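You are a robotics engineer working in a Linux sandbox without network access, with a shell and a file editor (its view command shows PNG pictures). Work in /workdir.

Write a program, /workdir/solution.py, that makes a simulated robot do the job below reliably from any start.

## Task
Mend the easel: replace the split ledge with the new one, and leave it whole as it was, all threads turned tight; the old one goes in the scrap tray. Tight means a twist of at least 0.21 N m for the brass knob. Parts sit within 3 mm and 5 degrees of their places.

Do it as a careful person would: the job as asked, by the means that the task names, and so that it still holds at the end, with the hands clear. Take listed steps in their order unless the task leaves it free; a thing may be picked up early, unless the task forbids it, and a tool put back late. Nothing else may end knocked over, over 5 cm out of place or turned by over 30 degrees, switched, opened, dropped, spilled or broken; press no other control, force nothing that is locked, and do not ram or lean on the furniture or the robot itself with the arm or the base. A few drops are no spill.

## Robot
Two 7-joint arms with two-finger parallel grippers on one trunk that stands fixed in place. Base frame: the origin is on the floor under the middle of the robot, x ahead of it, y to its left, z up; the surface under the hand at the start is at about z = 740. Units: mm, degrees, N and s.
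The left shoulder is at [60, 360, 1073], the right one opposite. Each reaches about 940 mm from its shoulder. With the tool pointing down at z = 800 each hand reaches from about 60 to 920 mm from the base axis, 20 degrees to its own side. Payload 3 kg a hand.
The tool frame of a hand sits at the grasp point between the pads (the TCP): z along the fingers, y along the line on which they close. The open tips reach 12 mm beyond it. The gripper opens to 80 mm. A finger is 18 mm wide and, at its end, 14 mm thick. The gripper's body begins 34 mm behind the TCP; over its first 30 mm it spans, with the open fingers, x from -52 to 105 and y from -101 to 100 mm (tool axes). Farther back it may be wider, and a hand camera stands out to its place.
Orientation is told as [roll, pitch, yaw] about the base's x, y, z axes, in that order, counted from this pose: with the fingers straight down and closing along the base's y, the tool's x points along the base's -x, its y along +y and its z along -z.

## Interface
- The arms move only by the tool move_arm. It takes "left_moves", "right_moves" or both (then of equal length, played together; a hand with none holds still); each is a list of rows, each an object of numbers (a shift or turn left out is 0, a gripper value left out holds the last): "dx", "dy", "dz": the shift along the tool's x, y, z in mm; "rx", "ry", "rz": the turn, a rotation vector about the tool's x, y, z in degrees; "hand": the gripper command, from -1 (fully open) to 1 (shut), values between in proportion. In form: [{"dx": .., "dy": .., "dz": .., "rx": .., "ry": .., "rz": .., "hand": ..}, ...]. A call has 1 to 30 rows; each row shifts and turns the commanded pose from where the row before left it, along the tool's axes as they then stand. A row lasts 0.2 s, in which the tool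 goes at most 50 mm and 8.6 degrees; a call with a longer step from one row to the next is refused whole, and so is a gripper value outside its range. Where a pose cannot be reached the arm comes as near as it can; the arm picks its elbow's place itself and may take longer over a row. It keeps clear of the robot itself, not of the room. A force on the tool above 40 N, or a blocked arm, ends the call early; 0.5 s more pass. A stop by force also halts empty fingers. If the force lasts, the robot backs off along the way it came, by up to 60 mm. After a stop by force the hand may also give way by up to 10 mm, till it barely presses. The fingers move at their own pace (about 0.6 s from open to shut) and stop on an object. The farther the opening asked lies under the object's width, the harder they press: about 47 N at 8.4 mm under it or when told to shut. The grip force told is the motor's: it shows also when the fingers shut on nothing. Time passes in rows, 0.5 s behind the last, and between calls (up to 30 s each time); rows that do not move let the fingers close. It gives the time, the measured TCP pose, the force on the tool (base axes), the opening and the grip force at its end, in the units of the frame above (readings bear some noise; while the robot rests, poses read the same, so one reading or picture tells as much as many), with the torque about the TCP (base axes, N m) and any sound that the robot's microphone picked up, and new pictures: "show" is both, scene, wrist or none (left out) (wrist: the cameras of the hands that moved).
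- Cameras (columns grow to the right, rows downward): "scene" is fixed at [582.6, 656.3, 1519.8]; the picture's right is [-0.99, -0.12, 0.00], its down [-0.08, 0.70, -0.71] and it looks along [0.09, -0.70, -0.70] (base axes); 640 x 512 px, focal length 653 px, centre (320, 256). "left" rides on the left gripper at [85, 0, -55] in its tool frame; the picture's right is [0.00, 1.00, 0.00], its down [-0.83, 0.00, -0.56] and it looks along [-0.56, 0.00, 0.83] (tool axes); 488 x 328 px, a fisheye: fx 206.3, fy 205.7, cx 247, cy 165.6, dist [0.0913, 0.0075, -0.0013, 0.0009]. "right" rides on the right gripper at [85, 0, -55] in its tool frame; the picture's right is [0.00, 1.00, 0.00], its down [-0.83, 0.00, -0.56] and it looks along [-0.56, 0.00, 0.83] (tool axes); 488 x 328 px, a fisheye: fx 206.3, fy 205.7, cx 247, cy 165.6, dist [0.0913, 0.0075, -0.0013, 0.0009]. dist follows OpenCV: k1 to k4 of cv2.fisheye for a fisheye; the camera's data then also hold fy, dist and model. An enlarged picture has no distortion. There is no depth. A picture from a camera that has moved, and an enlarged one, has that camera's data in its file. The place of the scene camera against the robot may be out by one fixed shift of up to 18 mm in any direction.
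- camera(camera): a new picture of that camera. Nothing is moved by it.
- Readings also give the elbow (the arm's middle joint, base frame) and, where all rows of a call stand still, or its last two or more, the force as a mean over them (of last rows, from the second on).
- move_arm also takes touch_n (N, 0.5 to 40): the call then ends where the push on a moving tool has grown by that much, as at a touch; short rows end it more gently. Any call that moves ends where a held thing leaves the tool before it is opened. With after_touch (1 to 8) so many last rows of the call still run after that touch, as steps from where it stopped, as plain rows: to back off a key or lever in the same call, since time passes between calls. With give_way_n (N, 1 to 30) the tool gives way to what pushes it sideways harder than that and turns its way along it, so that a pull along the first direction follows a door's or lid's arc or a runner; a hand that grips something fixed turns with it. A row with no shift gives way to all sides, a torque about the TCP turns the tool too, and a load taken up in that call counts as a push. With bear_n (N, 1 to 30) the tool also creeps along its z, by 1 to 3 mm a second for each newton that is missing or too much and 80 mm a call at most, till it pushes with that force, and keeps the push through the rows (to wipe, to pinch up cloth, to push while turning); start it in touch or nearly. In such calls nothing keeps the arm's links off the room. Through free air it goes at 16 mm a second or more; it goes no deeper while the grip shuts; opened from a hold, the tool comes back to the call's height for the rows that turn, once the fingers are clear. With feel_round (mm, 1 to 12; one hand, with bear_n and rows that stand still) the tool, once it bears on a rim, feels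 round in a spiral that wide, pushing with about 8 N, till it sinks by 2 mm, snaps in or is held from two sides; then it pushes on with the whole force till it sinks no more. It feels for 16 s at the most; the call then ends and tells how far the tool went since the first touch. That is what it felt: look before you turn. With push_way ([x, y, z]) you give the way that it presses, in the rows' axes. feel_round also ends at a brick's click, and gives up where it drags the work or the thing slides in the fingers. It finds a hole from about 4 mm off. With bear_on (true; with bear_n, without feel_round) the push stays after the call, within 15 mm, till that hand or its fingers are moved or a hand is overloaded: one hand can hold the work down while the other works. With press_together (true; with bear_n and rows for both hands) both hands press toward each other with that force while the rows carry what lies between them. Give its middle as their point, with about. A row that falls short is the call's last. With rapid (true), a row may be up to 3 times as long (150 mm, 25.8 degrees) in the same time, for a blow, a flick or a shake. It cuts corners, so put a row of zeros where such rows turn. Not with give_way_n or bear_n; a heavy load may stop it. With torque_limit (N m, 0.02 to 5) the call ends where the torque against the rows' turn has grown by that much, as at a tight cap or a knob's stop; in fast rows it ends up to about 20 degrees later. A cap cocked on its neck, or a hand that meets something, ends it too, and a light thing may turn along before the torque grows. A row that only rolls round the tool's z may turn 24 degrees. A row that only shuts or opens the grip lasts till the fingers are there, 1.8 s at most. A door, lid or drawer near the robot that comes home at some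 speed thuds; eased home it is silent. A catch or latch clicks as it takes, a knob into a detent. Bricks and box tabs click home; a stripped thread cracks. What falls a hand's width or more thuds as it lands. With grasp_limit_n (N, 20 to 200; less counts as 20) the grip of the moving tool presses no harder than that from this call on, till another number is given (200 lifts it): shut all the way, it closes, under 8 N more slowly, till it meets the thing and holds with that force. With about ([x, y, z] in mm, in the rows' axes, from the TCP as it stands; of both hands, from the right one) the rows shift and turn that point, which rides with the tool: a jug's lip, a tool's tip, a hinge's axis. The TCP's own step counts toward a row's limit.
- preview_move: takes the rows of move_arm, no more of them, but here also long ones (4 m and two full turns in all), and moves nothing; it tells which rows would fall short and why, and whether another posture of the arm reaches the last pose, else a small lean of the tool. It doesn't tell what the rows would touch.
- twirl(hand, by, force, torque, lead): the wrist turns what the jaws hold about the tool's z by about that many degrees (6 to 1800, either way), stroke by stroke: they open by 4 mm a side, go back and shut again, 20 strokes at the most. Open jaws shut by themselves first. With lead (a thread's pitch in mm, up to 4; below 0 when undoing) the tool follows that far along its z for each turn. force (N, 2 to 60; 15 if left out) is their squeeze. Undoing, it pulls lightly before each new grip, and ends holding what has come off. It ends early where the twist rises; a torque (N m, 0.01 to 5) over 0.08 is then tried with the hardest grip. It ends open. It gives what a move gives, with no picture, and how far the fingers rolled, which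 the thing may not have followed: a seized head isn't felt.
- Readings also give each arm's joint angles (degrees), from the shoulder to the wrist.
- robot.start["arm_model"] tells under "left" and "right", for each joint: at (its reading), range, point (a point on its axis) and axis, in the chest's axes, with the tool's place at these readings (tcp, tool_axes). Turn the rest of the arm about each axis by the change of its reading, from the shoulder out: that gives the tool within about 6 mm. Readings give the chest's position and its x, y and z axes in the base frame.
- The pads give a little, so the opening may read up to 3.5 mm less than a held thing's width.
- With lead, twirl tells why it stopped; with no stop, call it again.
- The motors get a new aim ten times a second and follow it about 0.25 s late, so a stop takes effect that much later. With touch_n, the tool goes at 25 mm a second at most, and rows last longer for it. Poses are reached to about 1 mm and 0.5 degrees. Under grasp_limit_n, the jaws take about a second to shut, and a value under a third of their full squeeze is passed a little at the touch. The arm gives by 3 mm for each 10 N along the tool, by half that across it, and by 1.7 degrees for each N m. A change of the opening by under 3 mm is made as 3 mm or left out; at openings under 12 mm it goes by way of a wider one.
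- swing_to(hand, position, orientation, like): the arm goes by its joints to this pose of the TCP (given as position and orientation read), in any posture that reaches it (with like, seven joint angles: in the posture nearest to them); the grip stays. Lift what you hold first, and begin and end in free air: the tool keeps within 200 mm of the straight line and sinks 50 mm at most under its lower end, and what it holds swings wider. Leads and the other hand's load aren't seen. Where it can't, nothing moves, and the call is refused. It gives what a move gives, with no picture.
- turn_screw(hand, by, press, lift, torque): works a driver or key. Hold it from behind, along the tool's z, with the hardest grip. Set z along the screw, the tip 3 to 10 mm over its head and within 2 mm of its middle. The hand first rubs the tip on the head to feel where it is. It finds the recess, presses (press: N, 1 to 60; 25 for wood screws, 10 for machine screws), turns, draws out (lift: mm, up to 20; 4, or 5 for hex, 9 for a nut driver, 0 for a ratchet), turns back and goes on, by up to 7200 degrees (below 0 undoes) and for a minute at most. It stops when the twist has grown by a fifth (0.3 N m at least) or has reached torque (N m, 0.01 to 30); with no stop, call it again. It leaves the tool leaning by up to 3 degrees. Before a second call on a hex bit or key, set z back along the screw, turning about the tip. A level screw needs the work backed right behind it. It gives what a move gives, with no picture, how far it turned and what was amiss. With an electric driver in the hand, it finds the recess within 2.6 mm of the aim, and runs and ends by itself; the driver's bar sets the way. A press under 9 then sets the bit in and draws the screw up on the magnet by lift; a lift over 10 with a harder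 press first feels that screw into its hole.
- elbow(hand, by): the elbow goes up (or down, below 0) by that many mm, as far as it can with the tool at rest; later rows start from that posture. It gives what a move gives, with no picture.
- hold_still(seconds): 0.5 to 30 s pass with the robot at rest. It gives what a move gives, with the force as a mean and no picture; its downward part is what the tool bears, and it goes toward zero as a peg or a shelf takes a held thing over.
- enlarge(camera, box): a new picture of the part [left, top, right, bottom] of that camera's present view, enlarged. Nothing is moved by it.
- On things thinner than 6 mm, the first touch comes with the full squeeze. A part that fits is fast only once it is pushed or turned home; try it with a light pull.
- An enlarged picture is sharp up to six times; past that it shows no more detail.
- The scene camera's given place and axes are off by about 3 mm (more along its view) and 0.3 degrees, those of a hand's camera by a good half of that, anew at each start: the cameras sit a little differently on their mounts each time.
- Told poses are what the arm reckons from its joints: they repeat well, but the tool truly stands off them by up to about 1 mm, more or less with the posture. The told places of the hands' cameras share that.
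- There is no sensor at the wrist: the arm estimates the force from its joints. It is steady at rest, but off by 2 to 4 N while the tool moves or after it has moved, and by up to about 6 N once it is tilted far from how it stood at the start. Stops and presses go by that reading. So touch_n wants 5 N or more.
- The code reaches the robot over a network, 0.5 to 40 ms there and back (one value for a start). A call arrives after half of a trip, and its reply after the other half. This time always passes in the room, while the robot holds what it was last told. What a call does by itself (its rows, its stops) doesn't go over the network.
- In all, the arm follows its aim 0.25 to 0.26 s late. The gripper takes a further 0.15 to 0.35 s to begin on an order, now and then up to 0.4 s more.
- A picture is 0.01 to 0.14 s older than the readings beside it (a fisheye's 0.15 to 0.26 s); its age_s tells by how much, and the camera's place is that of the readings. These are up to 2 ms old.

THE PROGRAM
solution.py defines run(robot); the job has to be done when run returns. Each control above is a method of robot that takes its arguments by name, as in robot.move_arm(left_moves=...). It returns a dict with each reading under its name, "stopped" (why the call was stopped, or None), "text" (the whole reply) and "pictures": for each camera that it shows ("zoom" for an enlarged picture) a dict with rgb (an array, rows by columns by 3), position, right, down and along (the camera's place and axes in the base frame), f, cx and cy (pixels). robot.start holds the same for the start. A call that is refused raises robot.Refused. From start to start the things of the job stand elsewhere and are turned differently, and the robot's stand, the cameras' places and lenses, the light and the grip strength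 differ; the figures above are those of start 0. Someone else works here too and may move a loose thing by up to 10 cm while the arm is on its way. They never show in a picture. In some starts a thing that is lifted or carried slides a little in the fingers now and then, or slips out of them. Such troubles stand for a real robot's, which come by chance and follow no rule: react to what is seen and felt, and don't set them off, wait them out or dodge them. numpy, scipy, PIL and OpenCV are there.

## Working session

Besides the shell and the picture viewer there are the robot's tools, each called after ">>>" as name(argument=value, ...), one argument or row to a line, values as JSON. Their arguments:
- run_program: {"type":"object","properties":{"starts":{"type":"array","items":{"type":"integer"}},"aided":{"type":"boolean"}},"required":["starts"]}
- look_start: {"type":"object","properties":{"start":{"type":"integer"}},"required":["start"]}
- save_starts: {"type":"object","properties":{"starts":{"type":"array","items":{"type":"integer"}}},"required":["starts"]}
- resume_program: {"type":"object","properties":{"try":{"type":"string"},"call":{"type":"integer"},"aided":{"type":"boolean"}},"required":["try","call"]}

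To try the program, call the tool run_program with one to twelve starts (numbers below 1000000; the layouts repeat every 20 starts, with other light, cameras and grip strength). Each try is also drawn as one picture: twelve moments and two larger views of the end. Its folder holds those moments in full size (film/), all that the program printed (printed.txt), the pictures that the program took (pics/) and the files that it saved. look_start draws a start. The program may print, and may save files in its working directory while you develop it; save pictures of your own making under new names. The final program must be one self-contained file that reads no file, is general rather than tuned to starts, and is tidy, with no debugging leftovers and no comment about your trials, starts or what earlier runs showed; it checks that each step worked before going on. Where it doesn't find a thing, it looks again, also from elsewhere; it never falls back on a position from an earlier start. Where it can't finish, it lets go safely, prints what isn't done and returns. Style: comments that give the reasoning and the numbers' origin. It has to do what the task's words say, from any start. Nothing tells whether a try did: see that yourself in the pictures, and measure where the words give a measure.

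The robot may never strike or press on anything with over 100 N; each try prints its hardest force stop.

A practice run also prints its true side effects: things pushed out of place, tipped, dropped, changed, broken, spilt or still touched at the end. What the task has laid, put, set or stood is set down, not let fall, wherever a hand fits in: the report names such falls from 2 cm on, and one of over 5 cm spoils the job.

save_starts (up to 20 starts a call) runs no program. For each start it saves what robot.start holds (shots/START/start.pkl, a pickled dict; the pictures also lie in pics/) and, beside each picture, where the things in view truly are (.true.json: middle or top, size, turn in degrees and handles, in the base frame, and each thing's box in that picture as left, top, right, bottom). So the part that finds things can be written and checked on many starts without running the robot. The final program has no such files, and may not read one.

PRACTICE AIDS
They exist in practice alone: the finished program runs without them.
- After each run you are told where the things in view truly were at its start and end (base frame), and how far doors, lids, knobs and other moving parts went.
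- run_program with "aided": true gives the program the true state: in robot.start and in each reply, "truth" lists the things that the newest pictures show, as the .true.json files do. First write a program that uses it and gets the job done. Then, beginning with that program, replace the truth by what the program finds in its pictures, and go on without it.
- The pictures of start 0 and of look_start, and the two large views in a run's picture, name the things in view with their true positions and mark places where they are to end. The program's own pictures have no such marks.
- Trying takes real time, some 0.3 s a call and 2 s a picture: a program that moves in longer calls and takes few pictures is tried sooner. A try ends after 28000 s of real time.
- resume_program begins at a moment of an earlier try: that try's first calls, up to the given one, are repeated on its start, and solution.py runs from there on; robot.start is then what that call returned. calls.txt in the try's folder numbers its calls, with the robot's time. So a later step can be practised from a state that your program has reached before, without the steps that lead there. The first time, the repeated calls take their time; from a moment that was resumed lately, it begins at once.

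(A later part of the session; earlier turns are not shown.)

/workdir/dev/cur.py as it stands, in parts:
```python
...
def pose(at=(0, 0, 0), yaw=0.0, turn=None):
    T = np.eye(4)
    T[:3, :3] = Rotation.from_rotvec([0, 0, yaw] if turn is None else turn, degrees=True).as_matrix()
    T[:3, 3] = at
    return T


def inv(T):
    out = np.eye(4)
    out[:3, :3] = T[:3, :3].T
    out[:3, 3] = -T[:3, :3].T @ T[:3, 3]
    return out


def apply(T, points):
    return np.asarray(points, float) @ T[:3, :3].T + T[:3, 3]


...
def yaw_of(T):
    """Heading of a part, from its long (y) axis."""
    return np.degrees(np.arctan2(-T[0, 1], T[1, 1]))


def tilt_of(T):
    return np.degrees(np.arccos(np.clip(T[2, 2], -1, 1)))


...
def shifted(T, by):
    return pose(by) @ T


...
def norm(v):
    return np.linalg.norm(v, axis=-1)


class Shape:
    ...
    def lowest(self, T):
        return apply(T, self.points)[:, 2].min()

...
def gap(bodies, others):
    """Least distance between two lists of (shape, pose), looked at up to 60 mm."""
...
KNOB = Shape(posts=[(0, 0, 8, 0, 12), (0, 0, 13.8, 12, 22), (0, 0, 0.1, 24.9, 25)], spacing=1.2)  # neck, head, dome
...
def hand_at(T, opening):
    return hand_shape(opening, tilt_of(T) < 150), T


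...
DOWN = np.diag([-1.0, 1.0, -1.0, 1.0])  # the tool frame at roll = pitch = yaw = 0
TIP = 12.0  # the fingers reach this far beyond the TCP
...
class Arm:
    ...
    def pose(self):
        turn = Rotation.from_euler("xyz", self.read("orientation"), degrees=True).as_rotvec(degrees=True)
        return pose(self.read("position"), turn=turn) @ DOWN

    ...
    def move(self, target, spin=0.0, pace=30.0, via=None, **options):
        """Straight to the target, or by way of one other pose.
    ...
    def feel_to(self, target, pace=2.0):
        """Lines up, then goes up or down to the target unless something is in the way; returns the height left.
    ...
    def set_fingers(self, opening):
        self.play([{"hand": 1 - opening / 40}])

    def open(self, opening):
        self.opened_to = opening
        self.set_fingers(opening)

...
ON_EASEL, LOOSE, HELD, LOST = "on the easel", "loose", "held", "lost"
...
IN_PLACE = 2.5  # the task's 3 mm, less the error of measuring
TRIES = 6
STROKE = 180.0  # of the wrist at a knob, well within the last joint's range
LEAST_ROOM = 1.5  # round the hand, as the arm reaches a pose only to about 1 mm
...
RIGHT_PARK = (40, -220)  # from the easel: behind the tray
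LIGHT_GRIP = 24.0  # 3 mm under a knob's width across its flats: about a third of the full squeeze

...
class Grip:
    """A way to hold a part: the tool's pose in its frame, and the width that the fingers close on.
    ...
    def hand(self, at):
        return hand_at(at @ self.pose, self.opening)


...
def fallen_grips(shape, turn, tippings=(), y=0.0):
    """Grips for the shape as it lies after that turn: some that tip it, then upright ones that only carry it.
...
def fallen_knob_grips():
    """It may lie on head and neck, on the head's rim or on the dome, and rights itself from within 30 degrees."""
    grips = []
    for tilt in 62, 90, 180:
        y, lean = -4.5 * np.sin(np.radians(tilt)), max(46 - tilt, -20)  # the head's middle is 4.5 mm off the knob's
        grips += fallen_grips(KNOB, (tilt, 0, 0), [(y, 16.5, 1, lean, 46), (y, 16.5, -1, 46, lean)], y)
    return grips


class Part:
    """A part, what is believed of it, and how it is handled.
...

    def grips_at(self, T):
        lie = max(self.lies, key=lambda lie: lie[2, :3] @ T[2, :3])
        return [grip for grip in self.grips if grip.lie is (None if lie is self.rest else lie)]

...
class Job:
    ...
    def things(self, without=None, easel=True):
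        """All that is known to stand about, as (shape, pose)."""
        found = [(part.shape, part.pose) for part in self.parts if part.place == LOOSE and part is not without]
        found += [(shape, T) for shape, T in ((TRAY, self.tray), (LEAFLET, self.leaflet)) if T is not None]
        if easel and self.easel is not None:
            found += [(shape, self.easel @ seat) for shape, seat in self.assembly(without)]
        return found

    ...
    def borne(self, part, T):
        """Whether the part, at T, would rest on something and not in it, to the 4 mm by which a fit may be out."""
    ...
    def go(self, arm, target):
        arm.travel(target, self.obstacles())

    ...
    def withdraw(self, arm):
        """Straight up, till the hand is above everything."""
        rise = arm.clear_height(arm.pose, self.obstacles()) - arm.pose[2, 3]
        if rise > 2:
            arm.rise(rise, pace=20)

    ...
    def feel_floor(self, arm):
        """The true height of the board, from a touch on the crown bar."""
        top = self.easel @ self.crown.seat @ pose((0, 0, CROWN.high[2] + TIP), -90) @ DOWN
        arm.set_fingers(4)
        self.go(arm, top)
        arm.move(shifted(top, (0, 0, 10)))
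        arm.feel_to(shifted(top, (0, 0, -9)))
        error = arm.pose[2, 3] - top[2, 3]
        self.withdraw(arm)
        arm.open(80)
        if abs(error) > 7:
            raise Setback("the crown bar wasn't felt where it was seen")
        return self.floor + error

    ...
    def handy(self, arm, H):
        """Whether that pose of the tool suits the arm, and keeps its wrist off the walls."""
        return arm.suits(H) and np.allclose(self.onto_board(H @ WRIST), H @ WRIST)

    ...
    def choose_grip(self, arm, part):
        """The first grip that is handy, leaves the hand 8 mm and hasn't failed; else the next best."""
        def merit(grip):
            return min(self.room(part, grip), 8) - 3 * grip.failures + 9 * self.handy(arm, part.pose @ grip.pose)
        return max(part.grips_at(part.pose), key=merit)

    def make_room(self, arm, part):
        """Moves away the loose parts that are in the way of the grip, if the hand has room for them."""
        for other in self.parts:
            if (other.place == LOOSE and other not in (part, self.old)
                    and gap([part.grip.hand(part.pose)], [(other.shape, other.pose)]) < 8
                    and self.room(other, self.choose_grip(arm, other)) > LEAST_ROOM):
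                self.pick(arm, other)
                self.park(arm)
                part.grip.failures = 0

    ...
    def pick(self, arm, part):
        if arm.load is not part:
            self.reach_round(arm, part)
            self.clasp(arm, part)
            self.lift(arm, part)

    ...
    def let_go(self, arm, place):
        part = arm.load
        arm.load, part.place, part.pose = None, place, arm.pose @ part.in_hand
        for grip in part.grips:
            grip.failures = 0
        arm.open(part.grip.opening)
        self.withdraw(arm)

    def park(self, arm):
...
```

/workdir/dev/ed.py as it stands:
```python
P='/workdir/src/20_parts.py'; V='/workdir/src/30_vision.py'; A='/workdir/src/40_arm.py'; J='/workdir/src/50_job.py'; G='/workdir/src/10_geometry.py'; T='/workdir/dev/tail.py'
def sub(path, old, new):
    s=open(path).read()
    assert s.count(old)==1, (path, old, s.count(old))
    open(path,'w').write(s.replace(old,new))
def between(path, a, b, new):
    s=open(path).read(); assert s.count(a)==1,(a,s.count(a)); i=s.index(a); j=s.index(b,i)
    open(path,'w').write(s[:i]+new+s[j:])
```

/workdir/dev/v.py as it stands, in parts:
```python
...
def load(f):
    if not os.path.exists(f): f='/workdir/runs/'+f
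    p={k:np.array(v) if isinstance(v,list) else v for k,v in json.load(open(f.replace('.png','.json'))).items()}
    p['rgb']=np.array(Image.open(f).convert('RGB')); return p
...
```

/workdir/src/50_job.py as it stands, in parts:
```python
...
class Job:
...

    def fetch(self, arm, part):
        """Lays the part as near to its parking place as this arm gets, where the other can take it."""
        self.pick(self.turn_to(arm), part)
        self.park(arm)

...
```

View /workdir/runs/042_start15/v0441.png

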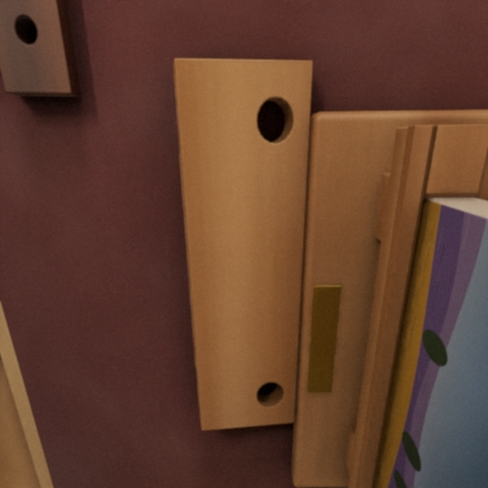

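```bash
cd /workdir; cp -r src src_042; grep -n "set_down/feel_to" runs/042_start14/log.txt | head -4 | cut -c1-200; cat dev/t13.py | head -40; cat src/30_vision.py
```

```text
267:#133 234s l take_off/park/set_down/feel_to/move {'touch_n': 6.0} [533.  415.4 777.9] [ -0.1   0.1 -90.1] F[1.9 2.1 1.3] Tz 0.36 w27.0 g33.8 q7 -90  
268:#134 236s l take_off/park/set_down/feel_to/move {'touch_n': 6.0} [532.9 414.3 769.5] [ -0.1   0.1 -90.1] F[0.8 2.2 1.4] Tz 0.24 w27.0 g33.8 q7 -89 STOP stopped in row 8 (left hand): the force on t
269:#135 237s l take_off/park/set_down/feel_to/move {'touch_n': 6.0} [532.8 414.5 769.5] [  0.1  -0.4 -89.6] F[0.1 3.4 1.9] Tz 0.27 w27.0 g33.5 q7 -90 STOP stopped in row 4 (left hand): the force on t
614:#278 500s l take_off/pick_squarely/park/set_down/feel_to/move {'touch_n': 6.0} [435.7 375.1 777. ] [ 0.1 45.8  0.3] F[ 1.2 -0.4 -0.7] Tz 0.01 w27.0 g34.8 q7 1  
from cur import *
E=np.eye(4)
things=[(FOOT,E),(RODS,E)]
for y in (4,6,8,10,12):
  g=grips_across(-20,(y,),27,30,1)[0]
  out=[]
  for dx,tip in [(0,0),(-2.23,0.64),(-1.55,1.37),(-0.16,3.33),(2.23,-0.64),(1.55,-1.37),(0,-3.3),(-3,0),(3,0)]:
    in_hand=pose((dx,0,3),turn=(0,tip,0))@inv(g.pose)
    target=pose((0,0,36))@inv(in_hand)
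    out.append(round(gap([hand_at(target,g.opening)],things),1))
  print(y,out)
# ---------------------------------------------------------------------------
# Vision: a shape is found by laying its outline over the edges in pictures.
# ---------------------------------------------------------------------------


class View:
    """One picture with its camera, and the shapes that may stand in its way."""

    def __init__(self, picture, blockers=(), correction=np.eye(4)):
        self.frame = np.eye(4)
        axes = np.column_stack([picture[k] for k in ("right", "down", "along")])
        self.frame[:3, :3] = Rotation.from_matrix(axes).as_matrix()
        self.frame[:3, 3] = picture["position"]
        self.frame = correction @ self.frame
        self.focal = np.array([picture["f"], picture.get("fy", picture["f"])])
        self.centre = np.array([picture["cx"], picture["cy"]])
        self.dist = picture["dist"] if picture.get("model") == "fisheye" else None
        self.rgb = np.asarray(picture["rgb"])
        self.size = np.array(self.rgb.shape[1::-1])
        self.blockers = list(blockers)
        self._edges = {}

    @property
    def eye(self):
        return self.frame[:3, 3]

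    def project(self, points):
        """Pixel places, with pixel i reaching from i to i + 1."""
        local = (np.asarray(points, float) - self.eye) @ self.frame[:3, :3]
        if self.dist is None:
            return self.centre + self.focal * local[..., :2] / np.maximum(local[..., 2:], 1e-3)
        radius = np.maximum(norm(local[..., :2]), 1e-9)
        angle = np.minimum(np.arctan2(radius, local[..., 2]), 1.7)
        bent = angle * (1 + sum(k * angle ** (2 * i + 2) for i, k in enumerate(self.dist)))
        return self.centre + self.focal * local[..., :2] * (bent / radius)[..., None]

    def scale(self, point):
        """Pixels to the mm at that point."""
        return self.focal[0] / norm(np.asarray(point) - self.eye)

    def shows(self, uv, border=3):
        return ((uv > border) & (uv < self.size - border)).all(-1)

    def free(self, points):
        seen = self.shows(self.project(points))
        for shape, T, margin in self.blockers:
            back = inv(T)
            seen &= ~shape.hides(apply(back, points), apply(back, self.eye), margin)
        return seen

    @staticmethod
    def sample(image, uv):
        flat = (uv.reshape(-1, 2) - 0.5).astype(np.float32)
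        count = len(flat)
        flat = np.pad(flat, ((0, -count % 1024), (0, 0))).reshape(-1, 1024, 2)
        values = cv2.remap(image, flat, None, cv2.INTER_LINEAR, borderMode=cv2.BORDER_CONSTANT)
        return values.reshape(flat.size // 2, -1)[:count].reshape(*uv.shape[:-1], -1)

    def tints(self, points):
        """Colour without brightness, as log red/green and log green/blue; not a number at hidden points."""
        r, g, b = np.log(self.sample(cv2.blur(self.rgb, (3, 3)), self.project(points)) + 20.0).T
        return np.where(self.free(points)[:, None], np.c_[r - g, g - b], np.nan)

    def edges(self, blur):
        """The colour gradient's tensor (xx, xy, yy), in units of the picture's grain."""
        blur = round(max(blur, 1.0) * 2) / 2
        if blur not in self._edges:
            # Logarithms make an edge as strong in the shade as in the light. Differences of
            # colour count double: they tell materials apart, and shadows hardly have any.
            r, g, b = cv2.split(np.log(cv2.GaussianBlur(self.rgb.astype(np.float32), (0, 0), blur) + 20))
            channels = cv2.merge([(r + g + b) / 3, 1.4 * (r - g), 1.4 * (g - b)])
            dx = cv2.Sobel(channels, cv2.CV_32F, 1, 0)
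            dy = cv2.Sobel(channels, cv2.CV_32F, 0, 1)
            tensor = cv2.merge([(dx * dx).sum(2), (dx * dy).sum(2), (dy * dy).sum(2)])
            self._edges[blur] = tensor / max(np.median(tensor[..., 0] + tensor[..., 2]), 1e-6)
        return self._edges[blur]

    def across(self, uv, normal, blur):
        """Strength of the edge at uv across the normal, and that of a line crossing it."""
        xx, xy, yy = np.moveaxis(self.sample(self.edges(blur), uv), -1, 0)
        nx, ny = normal[..., 0], normal[..., 1]
        square = np.maximum(xx * nx * nx + 2 * xy * nx * ny + yy * ny * ny, 0)
        return np.sqrt(square), np.sqrt(np.maximum(xx + yy - square, 0))

    def normals(self, points, tangents):
        uv = self.project(points)
        along = self.project(points + 0.3 * tangents) - uv
        along /= np.maximum(norm(along), 1e-9)[..., None]
        return uv, along[..., ::-1] * (-1, 1)

    def outline(self, model, T, blocked=True):
        """Visible edge points of the model (shapes with their poses in it), in the base frame."""
        placed = [(shape, T @ offset) for shape, offset in model]
        points, tangents = [], []
        for shape, at in placed:
            P, D = shape.outline(apply(inv(at), self.eye))
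            P, D = apply(at, P), D @ at[:3, :3].T
            # An edge that runs almost toward the camera has no direction in the picture.
            sight = P - self.eye
            seen = np.abs((sight * D).sum(1)) < 0.97 * norm(sight)
            if blocked:
                seen &= self.free(P)
            for other, there in placed:
                if there is not at:
                    seen &= ~other.hides(apply(inv(there), P), apply(inv(there), self.eye), -0.05)
            points.append(P[seen])
            tangents.append(D[seen])
        return np.vstack(points), np.vstack(tangents)

    def in_sight(self, model, T):
        """Whether enough of the model's outline shows for a fit to count; a few edges fit anywhere."""
        return len(self.outline(model, T)[0]) > 0.4 * len(self.outline(model, T, blocked=False)[0])


def alone(shape):
    return [(shape, np.eye(4))]


def edge_marks(view, points, tangents, reach):
    """For each outline point, where the likeliest edge within reach (mm) crosses its normal."""
    uv, normal = view.normals(points, tangents)
    pixels = np.maximum(reach * view.focal[0] / norm(points - view.eye), 2.0)
    steps = np.linspace(-1, 1, 21)
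    line = uv[:, None] + (pixels[:, None] * steps)[..., None] * normal[:, None]
    strength, crossing = view.across(line, normal[:, None], min(np.median(pixels) / 5, 2.0))
    peak = (strength[:, 1:-1] >= strength[:, :-2]) & (strength[:, 1:-1] > strength[:, 2:])
    clean = np.maximum(strength - 2 * crossing, 0)[:, 1:-1] * peak
    best = np.argmax(np.sqrt(clean) * np.exp(-steps[1:-1] ** 2), axis=1)
    row = np.arange(len(points))
    before, top, after = (strength[row, best + k] for k in range(3))
    fraction = np.clip(0.5 * (before - after) / np.minimum(before - 2 * top + after, -1e-6), -0.5, 0.5)
    offset = pixels * (steps[best + 1] + fraction * (steps[1] - steps[0]))
    weight = np.clip((clean[row, best] - 1.5) / 5, 0, 1)
    return uv + offset[:, None] * normal, normal, weight


def residuals(model, T, views, reach):
    """The visible outline points, each with the way across its edge, its distance from it (mm) and its weight."""
    found = [(np.zeros((0, 3)), np.zeros((0, 3)), np.zeros(0), np.zeros(0))]
    for view in views:
        points, tangents = view.outline(model, T)
        if len(points):
            marks, normal, weight = edge_marks(view, points, tangents, reach)
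            uv = view.project(points)
            scale = view.focal[0] / norm(points - view.eye)
            slope = np.column_stack([((view.project(points + 0.1 * axis) - uv) * normal).sum(1) / 0.1
                                     for axis in np.eye(3)]) / scale[:, None]
            found.append((points, slope, ((marks - uv) * normal).sum(1) / scale, weight))
    return [np.concatenate(column) for column in zip(*found)]


def on_edge(error, weight, reach):
    return (weight > 0.05) & (np.abs(error) < 0.6 * reach)


def refine(model, T, views, freedom, reaches=(3.0, 2.0, 1.3, 0.9, 0.9)):
    """Least-squares fit of the model's pose to the edges near its outline.

    freedom: 6 x n, the allowed motions (shift, turn) about the model's origin, in base axes.
    Returns the pose and the share of the outline that lies on an edge.
    """
    share = 0.0
    for reach in reaches:
        points, slope, error, weight = residuals(model, T, views, reach)
        if len(points) < 12:
            return T, 0.0
        A = np.hstack([slope, np.radians(np.cross(points - T[:3, 3], slope))]) @ freedom
        step = np.zeros(A.shape[1])
        for width in reach * np.array([1.0, 0.6, 0.4, 0.3, 0.3]):
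            w = weight / (1 + ((error - A @ step) / width) ** 2) ** 2
            step = np.linalg.solve(A.T @ (A * w[:, None]) + 0.3 * np.eye(len(step)), A.T @ (w * error))
        motion = freedom @ step
        T = pose(T[:3, 3] + motion[:3], turn=motion[3:]) @ shifted(T, -T[:3, 3])
        share = np.mean(on_edge(error - A @ step, weight, reach))
    return T, share


def end_share(model, T, view, reach=0.9):
    """That share among the edges which fix the model along its length; the plain share, if few of them show."""
    _, slope, error, weight = residuals(model, T, [view], reach)
    hits = on_edge(error, weight, reach)
    ends = np.abs(slope @ T[:3, 1]) > np.abs(slope @ T[:3, 0])
    return (hits[ends].sum() + 12 * hits.mean()) / (ends.sum() + 12)


FREE = np.eye(6)
UPRIGHT = FREE[:, [0, 1, 2, 5]]
SLIDING = FREE[:, [0, 1, 5]]
SHIFTING = FREE[:, [0, 1, 2]]


def search(model, start, views, reach, turns, cell=2.0, keep=5):
    """The best few poses of the model within reach (mm) of the start, at any of the turns.

    Each picture is mapped onto level planes at the heights of the model's level edges. Sliding
    the model over the table then only slides its edges in those maps, which is quick to try.
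    """
    bins = 16
    corners = np.vstack([apply(start @ offset, shape.points) for shape, offset in model])
    slide = int(np.ceil(reach / cell))
    half = slide + int(norm(corners[:, :2] - start[:2, 3]).max() / cell) + 2
    ticks = cell * np.arange(-half, half + 1)
    grid = np.stack(np.meshgrid(start[0, 3] + ticks, start[1, 3] + ticks, [0.0], indexing="ij"), -1)[:, :, 0]
    maps = {}

    def edge_map(view, level):
        if (view, level) not in maps:
            plane = grid + (0, 0, level * cell)
            uv = view.project(plane)
            du, dv = view.project(plane + (1, 0, 0)) - uv, view.project(plane + (0, 1, 0)) - uv
            xx, xy, yy = np.moveaxis(view.sample(view.edges(0.4 * cell * view.scale(start[:3, 3])), uv), -1, 0)
            layers = []
            for angle in np.arange(bins) * np.pi / bins:
                tx, ty = np.moveaxis((np.cos(angle) * du + np.sin(angle) * dv).astype(np.float32), -1, 0)
                along = np.maximum((xx * tx * tx + 2 * xy * tx * ty + yy * ty * ty) / (tx * tx + ty * ty + 1e-9), 0)
                clean = np.sqrt(np.maximum(xx + yy - along, 0)) - 3 * np.sqrt(along)
                layers.append(cv2.GaussianBlur(np.sqrt(np.clip((clean - 1.5) / 10, 0, 1)), (0, 0), 0.7))
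            # Clutter has edges every way; only what stands out from that counts.
            free = view.free(plane.reshape(-1, 3)).reshape(plane.shape[:2])
            maps[view, level] = (np.array(layers) - np.mean(layers, axis=0)) * free
        return maps[view, level]

    poses = [pose(start[:3, 3], turn) @ shifted(start, -start[:3, 3]) for turn in turns]
    scores = np.zeros((len(poses), 2 * slide + 1, 2 * slide + 1), np.float32)
    for score, T in zip(scores, poses):
        sums, counts = np.zeros((2, *score.shape), np.float32), np.zeros((2, 1, 1))
        for view in views:
            points, tangents = view.outline(model, T, blocked=False)
            level = np.flatnonzero(np.abs(tangents[:, 2]) < 0.5)
            for k in level[::max(1, len(level) // 200)]:
                i, j = np.round((points[k, :2] - start[:2, 3]) / cell).astype(int) + half - slide
                way = round(np.arctan2(tangents[k, 1], tangents[k, 0]) * bins / np.pi) % bins
                end = int(abs(tangents[k] @ T[:3, 0]) > 0.7)
                sums[end] += edge_map(view, round(points[k, 2] / cell))[way, i:i + len(score), j:j + len(score)]
                counts[end] += 1
        # Any straight edge suits a bar's sides, so the worse of sides and ends counts most.
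        mean = sums.sum(0) / max(counts.sum(), 1)
        score += mean + 2 * ((sums + 4 * mean) / (counts + 4)).min(0)
    found = []
    for _ in range(keep):
        k, i, j = np.unravel_index(np.argmax(scores), scores.shape)
        found.append(shifted(poses[k], (cell * (i - slide), cell * (j - slide), 0)))
        near = np.abs(wrap(np.array(turns) - turns[k])) < 12
        scores[near, max(i - 2, 0):i + 3, max(j - 2, 0):j + 3] = -np.inf
    return found
```

```bash
cd /workdir; ls runs/042_start14 | grep -v '^v0'; ls runs/042_start14/film
```

```text
calls.txt
film
film.png
fits.pkl
log.txt
pics
printed.txt
solution.py
00_0s.png
01_27s.png
02_51s.png
03_87s.png
04_111s.png
05_143s.png
06_183s.png
07_230s.png
08_288s.png
09_377s.png
10_473s.png
11_577s.png
```

View /workdir/runs/042_start14/film.png

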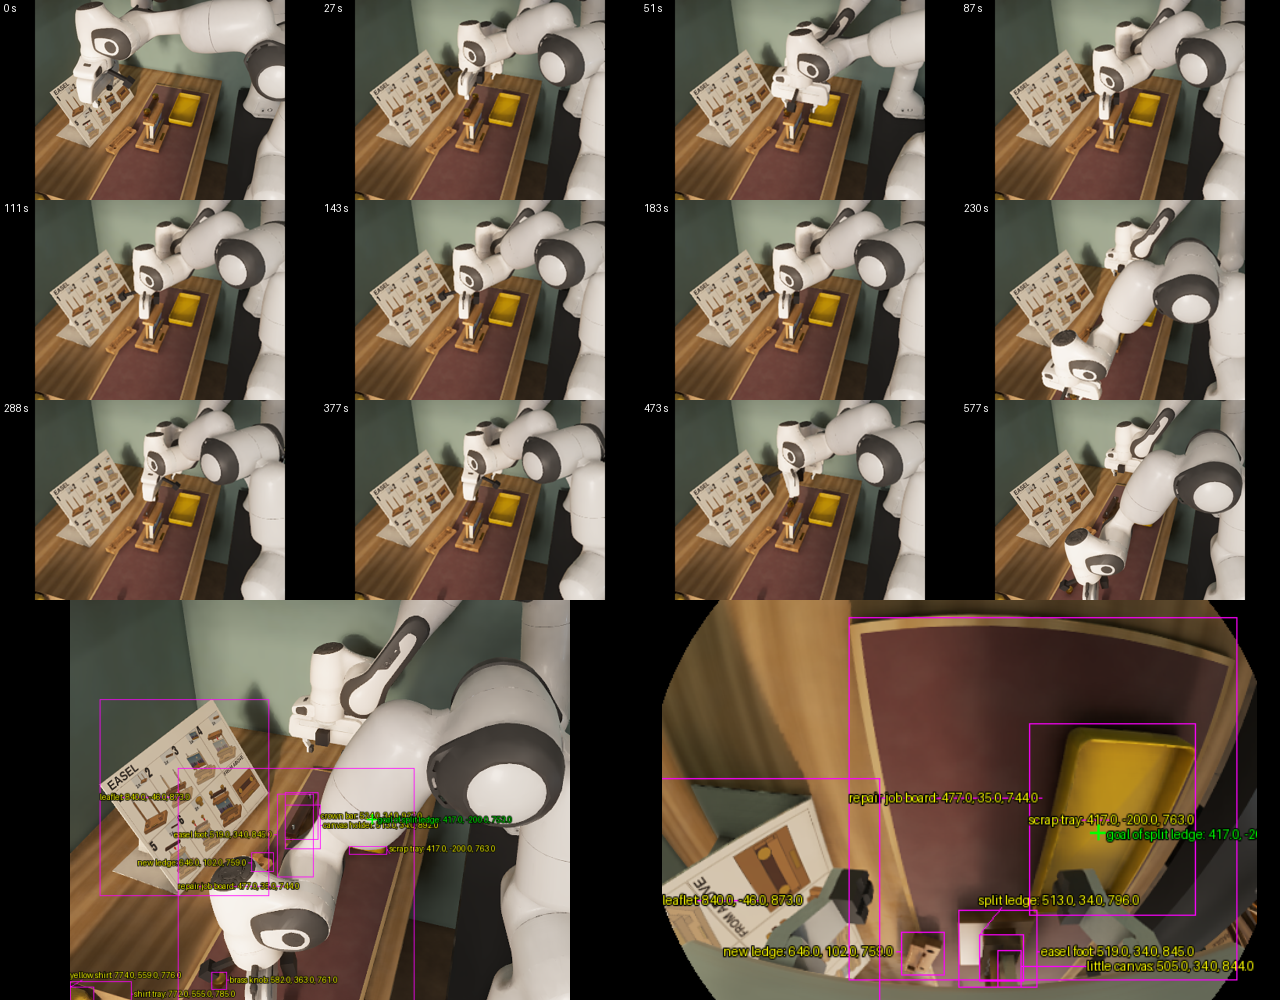

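```bash
cd /workdir/dev; cat > e28.py <<'EOF'
from ed import *
sub(J, 'TRIES = 6\n', 'TRIES = 12  # at each step; a fallen part may take several\n')
between(J, '    def make_room(self, arm, part):', '    def fetch(self, arm, part):', '''    def shoves(self, arm, part):
        """Ways to push the part with the shut fingers to where a grip has room: the tool's start, and its shift."""
        others, points = self.things(part), apply(part.pose, part.shape.points)
        base = (*apply(part.pose, part.shape.middle)[:2], points[:, 2].min())
        for length, turn, yaw in product(range(30, 130, 20), (90, -90, 0, 180), (0, 180, 90, -90)):
            frame = pose(base, yaw_of(part.pose @ part.grip.pose) + turn)
            tips = SHUT / 2 + 15 if yaw % 180 == 0 else 9  # how far the fingers reach ahead of the TCP
            start = frame @ pose((0, apply(inv(frame), points)[:, 1].min() - tips - 5, TIP + 4), yaw) @ DOWN
            shifts = np.arange(0, length + 1, 10)[:, None] * frame[:3, 1]
            end = shifted(part.pose, shifts[-1])
            if (self.handy(arm, start) and gap([hand_at(start, SHUT)], [(part.shape, part.pose)]) > 3
                    and any(gap([grip.hand(end)], others) > 8 and self.handy(arm, end @ grip.pose)
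                            for grip in part.grips_at(end))
                    and all(gap([hand_at(shifted(start, by), SHUT)], others) > 3
                            and self.borne(part, shifted(part.pose, by)) for by in shifts)):
                yield start, shifts[-1] + 5 * frame[:3, 1]

    def shove(self, arm, part):
        """Pushes a part that lies too close to the easel or the tray along the board, if there is a way."""
        start, by = next(self.shoves(arm, part), (None, None))
        if start is None:
            return
        arm.open(SHUT)
        self.go(arm, start)
        if arm.feel_to(shifted(start, (0, 0, 8)), pace=5) < 4 and arm.feel_to(start) < 2.5:
            arm.feel_to(shifted(start, by), pace=5)
            part.pose = shifted(part.pose, (arm.pose - start)[:3, 3] - 5 * by / norm(by))
            arm.move(shifted(arm.pose, -4 * by / norm(by)), pace=4)
            part.forget_failures()
        self.withdraw(arm)
        arm.open(80)

    def make_room(self, arm, part):
        """Moves away a loose part that is in the way of the grip; failing that, the part itself."""
        for other in self.parts:
            if (other.place == LOOSE and other not in (part, self.old)
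                    and gap([part.grip.hand(part.pose)], [(other.shape, other.pose)]) < 8
                    and self.room(other, self.choose_grip(arm, other)) > LEAST_ROOM):
                self.pick(arm, other)
                self.park(arm)
                part.forget_failures()
                return
        if part.place == LOOSE and part.shape.lowest(part.pose) < self.floor + 20:  # from higher up, it might fall
            self.shove(arm, part)

''')
sub(J, '''        for grip in part.grips:
            grip.failures = 0
        arm.open(part.grip.opening)
''', '''        part.forget_failures()
        arm.open(part.grip.opening)
''')
sub(J, '''    def grips_at(self, T):
''', '''    def forget_failures(self):
        for grip in self.grips:
            grip.failures = 0

    def grips_at(self, T):
''')
sub(J, 'LIGHT_GRIP = 24.0', 'SHUT = 4  # the opening of fingers that feel or push\nLIGHT_GRIP = 24.0')
sub(J, 'arm.set_fingers(4)', 'arm.set_fingers(SHUT)')
sub(J, '''        grips += fallen_grips(KNOB, (tilt, 0, 0), [(y, 16.5, 1, lean, 46), (y, 16.5, -1, 46, lean)], y)
    return grips
''', '''        grips += fallen_grips(KNOB, (tilt, 0, 0), [(y, 16.5, 1, lean, 46), (y, 16.5, -1, 46, lean)], y)
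    # On its dome, it can be taken from any side.
    return grips + [Grip(pose(yaw=yaw) @ grip.pose, grip.width, lie=grip.lie, then=grip.then @ pose(yaw=-yaw))
                    for yaw in (45, 90, 135) for grip in grips if tilt_of(grip.lie) > 170]
''')
EOF
python3 e28.py; cd ..; cat src/*.py > dev/cur.py; cd dev; cat > t14.py <<'EOF'
from cur import *
import time, pickle
class R: pass
r=R(); r.start=pickle.load(open('/workdir/shots/15/start.pkl','rb'))
j=Job(r); j.easel=j.home=pose((572,35,749)); j.left.midline=j.right.midline=35
j.tray=j.home@pose((-105,-235,0)); j.on_mat=lambda p: np.ones(len(p),bool)
for p in j.parts: p.place=LOST
j.new.place=j.canvas.place=ON_EASEL
arm=j.left
def trial(part, L):
    part.place, part.pose, part.fallen = LOOSE, j.easel@L, True
    part.grip=j.choose_grip(arm,part)
    room=j.room(part,part.grip)
    s=None; t=time.time()
    if room<LEAST_ROOM: s=next(j.shoves(arm,part),None)
    part.place=LOST
    return room, s, time.time()-t
rng=np.random.default_rng(0)
for part in (j.holder,j.crown,j.knobs[0]):
    n=no=ok=0; tmax=0
    part.fallen=True
    while n<80:
        lies=[l for l in part.lies if part.shape is KNOB or abs(l[2,1])<0.5]
        lie=lies[rng.integers(len(lies))] if rng.random()<0.5 else part.rest
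        L=pose((rng.uniform(-120,100),rng.uniform(-55,130),0),rng.normal(0,20) if part.shape is not KNOB else rng.uniform(0,360))@lie
        g=gap([(part.shape,j.easel@L)],j.things(part))
        if not 0.3<g<20: continue
        n+=1
        room,s,t=trial(part,L); tmax=max(t,tmax)
        if room<LEAST_ROOM:
            no+=1; ok+= s is not None
            if s is None:
                part.place=LOOSE
                print('   none',part.name,apply(L,part.shape.middle).round(),round(yaw_of(L)),L[2,:3].round(1),'best room',round(max(j.room(part,g) for g in part.grips_at(part.pose)),1))
                part.place=LOST
    print(part.name,n,'no room',no,'shovable',ok,round(tmax,1))
room,s,t=trial(j.holder,pose((-76,29,0))@j.holder.rest); print(room,(inv(j.easel)@s[0]).round(1),s[1],t)
EOF
ls ../shots | tr '\n' ' '; time python3 t14.py
```

```text
0 1 10 11 12 13 14 15 16 17 18 19 2 3 4 5 6 7 8 9    none canvas holder [78. 30.  7.] 1 [-0.2  0.   1. ] best room 0.0
   none canvas holder [-115.    5.    7.] 23 [-0.2  0.   1. ] best room 0.0
   none canvas holder [ 70. -44.  24.] -2 [ 1.  0. -0.] best room 6.6
   none canvas holder [89.  8.  7.] 9 [-0.2  0.   1. ] best room 0.6
   none canvas holder [ 86. -37.  12.] 2 [-0.4  0.   0.9] best room 0.0
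   none canvas holder [87. 25.  7.] -7 [-0.2  0.   1. ] best room 0.0
   none canvas holder [-103.   44.   12.] 8 [-0.4  0.   0.9] best room 0.0
   none canvas holder [-124.   20.    7.] -31 [-0.2  0.   1. ] best room 0.0
   none canvas holder [ 89. -49.  24.] 15 [-1.  0.  0.] best room 27.5
   none canvas holder [-95.  10.   7.] 3 [-0.2  0.   1. ] best room 0.0
   none canvas holder [-117.   14.   12.] -22 [-0.4  0.   0.9] best room 0.0
   none canvas holder [-80.  88.  24.] 5 [-1.  0.  0.] best room 43.4
   none canvas holder [-92.  17.   7.] -4 [-0.2  0.   1. ] best room 0.0
   none canvas holder [-84.  -1.  24.] 16 [ 1.  0. -0.] best room 7.4
   none canvas holder [-110.    5.    7.] 10 [-0.2  0.   1. ] best room 0.0
   none canvas holder [79. 75. 24.] 18 [ 1.  0. -0.] best room 20.9
   none canvas holder [ 81. -27.  11.] -2 [-0.  0. -1.] best room 0.0
   none canvas holder [-84. -39.  24.] 15 [ 1.  0. -0.] best room 0.0
   none canvas holder [-118.   59.   12.] 21 [-0.4  0.   0.9] best room 0.0
   none canvas holder [-112.  -25.    7.] -19 [-0.2  0.   1. ] best room 0.0
   none canvas holder [-103.   31.    7.] -9 [-0.2  0.   1. ] best room 0.0
   none canvas holder [83. 25.  7.] 8 [-0.2  0.   1. ] best room 0.0
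   none canvas holder [99. 79. 12.] 29 [-0.4  0.   0.9] best room 0.0
   none canvas holder [ 31. 128.  24.] 40 [-1.  0.  0.] best room 55.0
   none canvas holder [81. 95. 12.] 20 [-0.4  0.   0.9] best room 0.0
   none canvas holder [-104.   15.    7.] -1 [-0.2  0.   1. ] best room 0.0
   none canvas holder [-104.  -14.    7.] -11 [-0.2  0.   1. ] best room 0.0
   none canvas holder [80. 52. 24.] 16 [-1.  0.  0.] best room 6.7
   none canvas holder [-114.  -28.   24.] 15 [ 1.  0. -0.] best room 3.2
   none canvas holder [-116.   16.   11.] 20 [-0.  0. -1.] best room 21.9
   none canvas holder [-81. -22.  24.] -11 [ 1.  0. -0.] best room 4.7
   none canvas holder [-79. -19.  24.] 1 [ 1.  0. -0.] best room 2.3
   none canvas holder [-113.  -18.   12.] -23 [-0.4  0.   0.9] best room 0.0
   none canvas holder [-120.  -20.    7.] -14 [-0.2  0.   1. ] best room 0.0
   none canvas holder [-83.  79.  24.] -7 [-1.  0.  0.] best room 29.5
   none canvas holder [ 82. -54.   7.] 6 [-0.2  0.   1. ] best room 0.0
   none canvas holder [-87.  33.  24.] 13 [ 1.  0. -0.] best room 12.1
   none canvas holder [96. 84. 12.] -11 [-0.4  0.   0.9] best room 0.0
   none canvas holder [-105.  -32.   12.] -15 [-0.4  0.   0.9] best room 0.0
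canvas holder 80 no room 54 shovable 15 1.4
   none crown bar [-109.  -22.    6.] 20 [0. 0. 1.] best room 0.0
   none crown bar [75. 32.  6.] -9 [0. 0. 1.] best room 0.0
   none crown bar [-97. -37.   6.] -3 [0. 0. 1.] best room 0.0
   none crown bar [58. 53. 12.] 3 [-1.  0.  0.] best room 2.3
   none crown bar [-101.   -2.    6.] -17 [0. 0. 1.] best room 0.0
   none crown bar [-95.  25.   6.] -13 [0. 0. 1.] best room 0.0
   none crown bar [82. -7.  6.] -11 [0. 0. 1.] best room 0.0
   none crown bar [-96. -39.   6.] 21 [0. 0. 1.] best room 0.0
   none crown bar [-86.  14.   6.] -9 [0. 0. 1.] best room 0.0
   none crown bar [-100.    7.    6.] -19 [0. 0. 1.] best room 0.0
   none crown bar [-82. -13.  12.] 5 [-1.  0.  0.] best room 0.0
   none crown bar [-77.  -3.  12.] -3 [-1.  0.  0.] best room 0.0
   none crown bar [ 82. -46.   6.] -18 [0. 0. 1.] best room 0.0
   none crown bar [69. 42.  6.] -5 [0. 0. 1.] best room 0.0
   none crown bar [-96.  52.   6.] 6 [0. 0. 1.] best room 0.0
   none crown bar [-89. -47.  12.] 30 [ 1.  0. -0.] best room 0.0
   none crown bar [ 87. -49.   6.] -22 [0. 0. 1.] best room 0.0
   none crown bar [83. 56. 12.] 36 [-1.  0.  0.] best room 11.2
   none crown bar [88. -3. 12.] 21 [ 1.  0. -0.] best room 15.6
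   none crown bar [ 79. -32.  12.] 16 [-1.  0.  0.] best room 9.6
   none crown bar [-89.   7.   6.] -5 [0. 0. 1.] best room 0.0
   none crown bar [-75.  96.  12.] 7 [-1.  0.  0.] best room 48.6
   none crown bar [-102.   -9.    6.] -12 [0. 0. 1.] best room 0.0
   none crown bar [ 66. -24.   6.] -2 [0. 0. 1.] best room 0.0
   none crown bar [-108.   17.    6.] 15 [0. 0. 1.] best room 0.0
   none crown bar [-89.  80.  12.] 16 [-1.  0.  0.] best room 38.5
   none crown bar [-79.  80.  12.] -2 [ 1.  0. -0.] best room 29.0
   none crown bar [-95. -41.   6.] 6 [0. 0. 1.] best room 0.0
   none crown bar [-105.    4.    6.] 13 [0. 0. 1.] best room 0.0
   none crown bar [65. 22. 12.] 2 [-1.  0.  0.] best room 0.0
   none crown bar [-106.   13.    6.] -14 [0. 0. 1.] best room 0.0
   none crown bar [-89.   5.   6.] 8 [0. 0. 1.] best room 0.0
   none crown bar [77.  6. 12.] 17 [-1.  0.  0.] best room 1.4
   none crown bar [-103.   29.    6.] 17 [0. 0. 1.] best room 0.0
   none crown bar [-85. -17.   6.] -10 [0. 0. 1.] best room 0.0
   none crown bar [-104.   -6.    6.] 24 [0. 0. 1.] best room 0.0
   none crown bar [91. 15.  6.] 22 [0. 0. 1.] best room 0.0
   none crown bar [-98. -32.  12.] -7 [-1.  0.  0.] best room 0.0
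   none crown bar [-83.  64.  12.] -2 [ 1.  0. -0.] best room 14.2
   none crown bar [82. 22.  6.] -2 [0. 0. 1.] best room 0.0
   none crown bar [-99. -42.   6.] 4 [0. 0. 1.] best room 0.0
   none crown bar [-92.  27.  12.] 15 [-1.  0.  0.] best room 12.3
   none crown bar [-87.   4.   6.] 11 [0. 0. 1.] best room 0.0
   none crown bar [-85. -46.  12.] -5 [-1.  0.  0.] best room 0.0
   none crown bar [-92. -28.   6.] -14 [0. 0. 1.] best room 0.0
   none crown bar [-86.  61.  12.] -21 [ 1.  0. -0.] best room 0.0
   none crown bar [-85. -13.  12.] -6 [ 1.  0. -0.] best room 0.0
   none crown bar [-110.  -38.    6.] 17 [0. 0. 1.] best room 0.0
   none crown bar [-87.  17.   6.] -1 [0. 0. 1.] best room 0.0
   none crown bar [70. 25. 12.] -6 [ 1.  0. -0.] best room 0.0
crown bar 80 no room 62 shovable 12 1.4
   none left knob [ 67. -38.  12.] -168 [0. 0. 1.] best room 0.2
   none left knob [ 10. 103.  12.] -111 [0. 0. 1.] best room 0.0
   none left knob [ 65. -40.  12.] -115 [0. 0. 1.] best room 0.0
   none left knob [ 21. 108.  14.] -43 [0. 1. 0.] best room 0.0
   none left knob [-86.  51.  13.] 81 [0.  0.9 0.5] best room 0.5
   none left knob [66. 38. 12.] 117 [ 0.  0. -1.] best room 0.0
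   none left knob [76.  2. 13.] -20 [0.  0.9 0.5] best room 0.0
   none left knob [-79. -35.  12.] -111 [0. 0. 1.] best room 0.0
   none left knob [-84.  24.  12.] -122 [ 0.  0. -1.] best room 4.7
   none left knob [-36. 103.  13.] -147 [0. 0. 1.] best room 0.0
   none left knob [68. 43. 13.] 143 [0.  0.9 0.5] best room 0.0
   none left knob [ -8. 116.  13.] -56 [0.  0.9 0.5] best room 0.0
   none left knob [ 65. -32.  12.] 24 [0. 0. 1.] best room 0.0
   none left knob [-35. 103.  13.] -149 [0.  0.9 0.5] best room 0.0
   none left knob [-85. -45.  12.] -17 [0. 0. 1.] best room 0.0
   none left knob [-84. -10.  13.] -147 [0.  0.9 0.5] best room 0.0
   none left knob [-12. 109.  13.] 104 [0.  0.9 0.5] best room 0.0
   none left knob [-32. 116.  12.] -160 [ 0.  0. -1.] best room 0.5
   none left knob [ 25. 108.  13.] 45 [0. 0. 1.] best room 5.0
   none left knob [-83. -35.  14.] -51 [0. 1. 0.] best room 0.0
   none left knob [-82.  53.  14.] -57 [0. 1. 0.] best room 0.0
   none left knob [-79. -12.  14.] -23 [0. 1. 0.] best room 0.0
   none left knob [79. 69. 14.] -34 [0. 1. 0.] best room 0.0
   none left knob [64. 62. 13.] 140 [0.  0.9 0.5] best room 0.0
   none left knob [-90.  63.  14.] 101 [0. 1. 0.] best room 0.6
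   none left knob [-83.  41.  12.] -54 [0. 0. 1.] best room 1.3
   none left knob [-29. 102.  13.] 74 [0.  0.9 0.5] best room 0.0
   none left knob [-74.  21.  12.] 170 [0. 0. 1.] best room 0.0
   none left knob [-74.  80.  14.] -29 [0. 1. 0.] best room 0.0
   none left knob [-81. -12.  13.] 25 [0. 0. 1.] best room 0.0
   none left knob [80. 18. 13.] 165 [0.  0.9 0.5] best room 0.0
   none left knob [70. 13. 13.] 162 [0.  0.9 0.5] best room 0.0
   none left knob [-84. -49.  14.] -120 [0. 1. 0.] best room 0.0
   none left knob [-81.  21.  12.] 82 [0. 0. 1.] best room 0.0
   none left knob [  4. 107.  13.] 83 [0.  0.9 0.5] best room 0.0
left knob 80 no room 35 shovable 0 1.5Traceback (most recent call last):
  File "/workdir/dev/t14.py", line 37, in <module>
    room,s,t=trial(j.holder,pose((-76,29,0))@j.holder.rest); print(room,(inv(j.easel)@s[0]).round(1),s[1],t)
                                                                                      ~^^^
TypeError: 'NoneType' object is not subscriptable

real	1m43.359s
user	1m43.300s
sys	0m0.132s
```

```bash
cd /workdir; sed -n '412,416p' runs/042_start15/calls.txt | cut -c1-200; grep -n "camera \|tray \[" runs/042_start15/log.txt | cut -c1-200; grep "fit.*EASEL" runs/042_start15/log.txt | tail -1; grep -n "set_down/let_go/open" runs/042_start15/log.txt | cut -c1-200; cat dev/x_drop.py | head -30
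```

```text
412 722.9 s move_arm
413 724.1 s move_arm
414 725.6 s move_arm
415 726.6 s move_arm
416 728.1 s move_arm
36:   camera [-1.53  0.13  0.02] [-0.09 -0.13  0.  ] easel [572.74  34.51 749.65] [0.   0.   0.09]
46:   camera [-1.53  0.13  0.27] [-0.09 -0.13  0.  ] easel [572.74  34.51 749.4 ] [0.   0.   0.09]
62:   tray [ 468.59 -202.65  749.4 ] [0.   0.   0.09]
590:   camera [-0.58  2.14  0.02] [ 0.09 -0.02 -0.  ] easel [572.22  33.72 751.86] [0.   0.   0.87]
592:   camera [-0.58  2.14  2.48] [ 0.09 -0.02 -0.  ] easel [572.22  33.72 749.4 ] [0.   0.   0.87]
618:   tray [ 468.59 -199.65  749.4 ] [0.   0.   0.09]
      fit v421 EASEL [574.73  33.35 749.4 ] [0.   0.   2.88] share 0.21 moved [-1.71 -0.27  0.  ]
281:#138 244s l take_off/park/set_down/let_go/open/set_fingers  [581.3 415.8 767.2] [ -0.1   0.  -89.7] F[0.  1.  1.1] Tz 0.13 w45.7 g0.0 q7 -88  
457:#250 424s l take_off/park/set_down/let_go/open/set_fingers  [501.6 415.6 770.8] [  0.    0.  -89.8] F[-0.2  0.4  0.8] Tz 0.27 w46.1 g0.0 q7 -89  
492:#271 460s l take_off/park/set_down/let_go/open/set_fingers  [411.7 195.1 762.1] [ -0.2   1.2 -89.9] F[-0.3  0.2  1.3] Tz 0.15 w42.2 g0.1 q7 -40  
528:#293 498s l take_off/park/set_down/let_go/open/set_fingers  [423.  363.2 770.2] [ -9.4   0.  -90.1] F[-0.1  0.   0.3] Tz 0.17 w66.3 g0.1 q7 -80  
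561:#312 538s l take_off/park/set_down/let_go/open/set_fingers  [412.1  43.  819.9] [  0.   -0.4 -90. ] F[-0.4  0.5  0. ] Tz 0.13 w33.7 g0.0 q7 -30  
656:#347 608s r scrap/set_down/let_go/open/set_fingers  [ 463.7 -207.2  780.8] [ 0.   0.4 90.1] F[ 0.1 -1.1  0.9] Tz -0.11 w48.3 g0.2 q7 -66 el[ 231.  -301.  1345.1]  
_KEYS = {493.2: 0, 621.6: 1, 479.0: 2, 573.2: 3, 629.1: 4, 592.0: 5, 613.1: 6, 575.3: 7, 619.1: 8, 457.1: 9, 580.1: 10, 480.2: 11, 521.2: 12, 560.6: 13, 598.6: 14, 643.0: 15, 630.1: 16, 606.7: 17, 612.6: 18, 535.8: 19}
_PLANS = {
 1: [('left knob', 'off22')],
 2: [('left knob', 'off6'), ('crown bar', 'off6'), ('canvas holder', 'off6'), ('split ledge', 'off6')],
 3: [('crown bar', 'off22'), ('canvas holder', 'off22'), ('split ledge', 'off22')],
 6: [('canvas', 'off22')],
 7: [('canvas holder', 'over'), ('canvas', 'over'), ('split ledge', 'tray')],
 8: [('new ledge', 'station'), ('canvas', 'station'), ('canvas holder', 'station'), ('crown bar', 'station')],
 9: [('new ledge', 'above'), ('canvas holder', 'above'), ('crown bar', 'above')],
 10: [('right knob', 'off22'), ('canvas', 'above')],
 12: [('left knob', 'station'), ('right knob', 'station')],
 13: [('left knob', 'above'), ('right knob', 'above')],
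}
_plan = []
def _drop(arm, moment):
    if arm.load and (arm.load.name, moment) in _plan:
        _plan.remove((arm.load.name, moment)); print('DROP', arm.load.name, moment, _S['n']); _L('DROP', arm.load.name, moment)
        arm.call('move_arm', **{f'{arm.name}_moves': [{'hand': 1 - (arm.opening + 7) / 40}, {}, {}]})
        arm.call('move_arm', **{f'{arm.name}_moves': [{'hand': 1}]})
_move0 = Arm.move
def _move(self, target, *a, **k):
    who = [f.name for f in _tb.extract_stack()]
    if 'lift' in who and 'withdraw' in who and self.pose[2, 3] > 930: _drop(self, 'off6')
    if ('park' in who or 'find_tray' in who) and self.pose[2, 3] > 930:
        _drop(self, 'off22')
        if norm((target - self.pose)[:2, 3]) < 8: _drop(self, 'over')
    if 'scrap' in who and 'set_down' in who: _drop(self, 'tray')
    if ('lower_onto_seat' in who or 'start_thread' in who) and 'line_up' not in who:
        _drop(self, 'station')
        if 'feel_to' in who: _drop(self, 'above')
```

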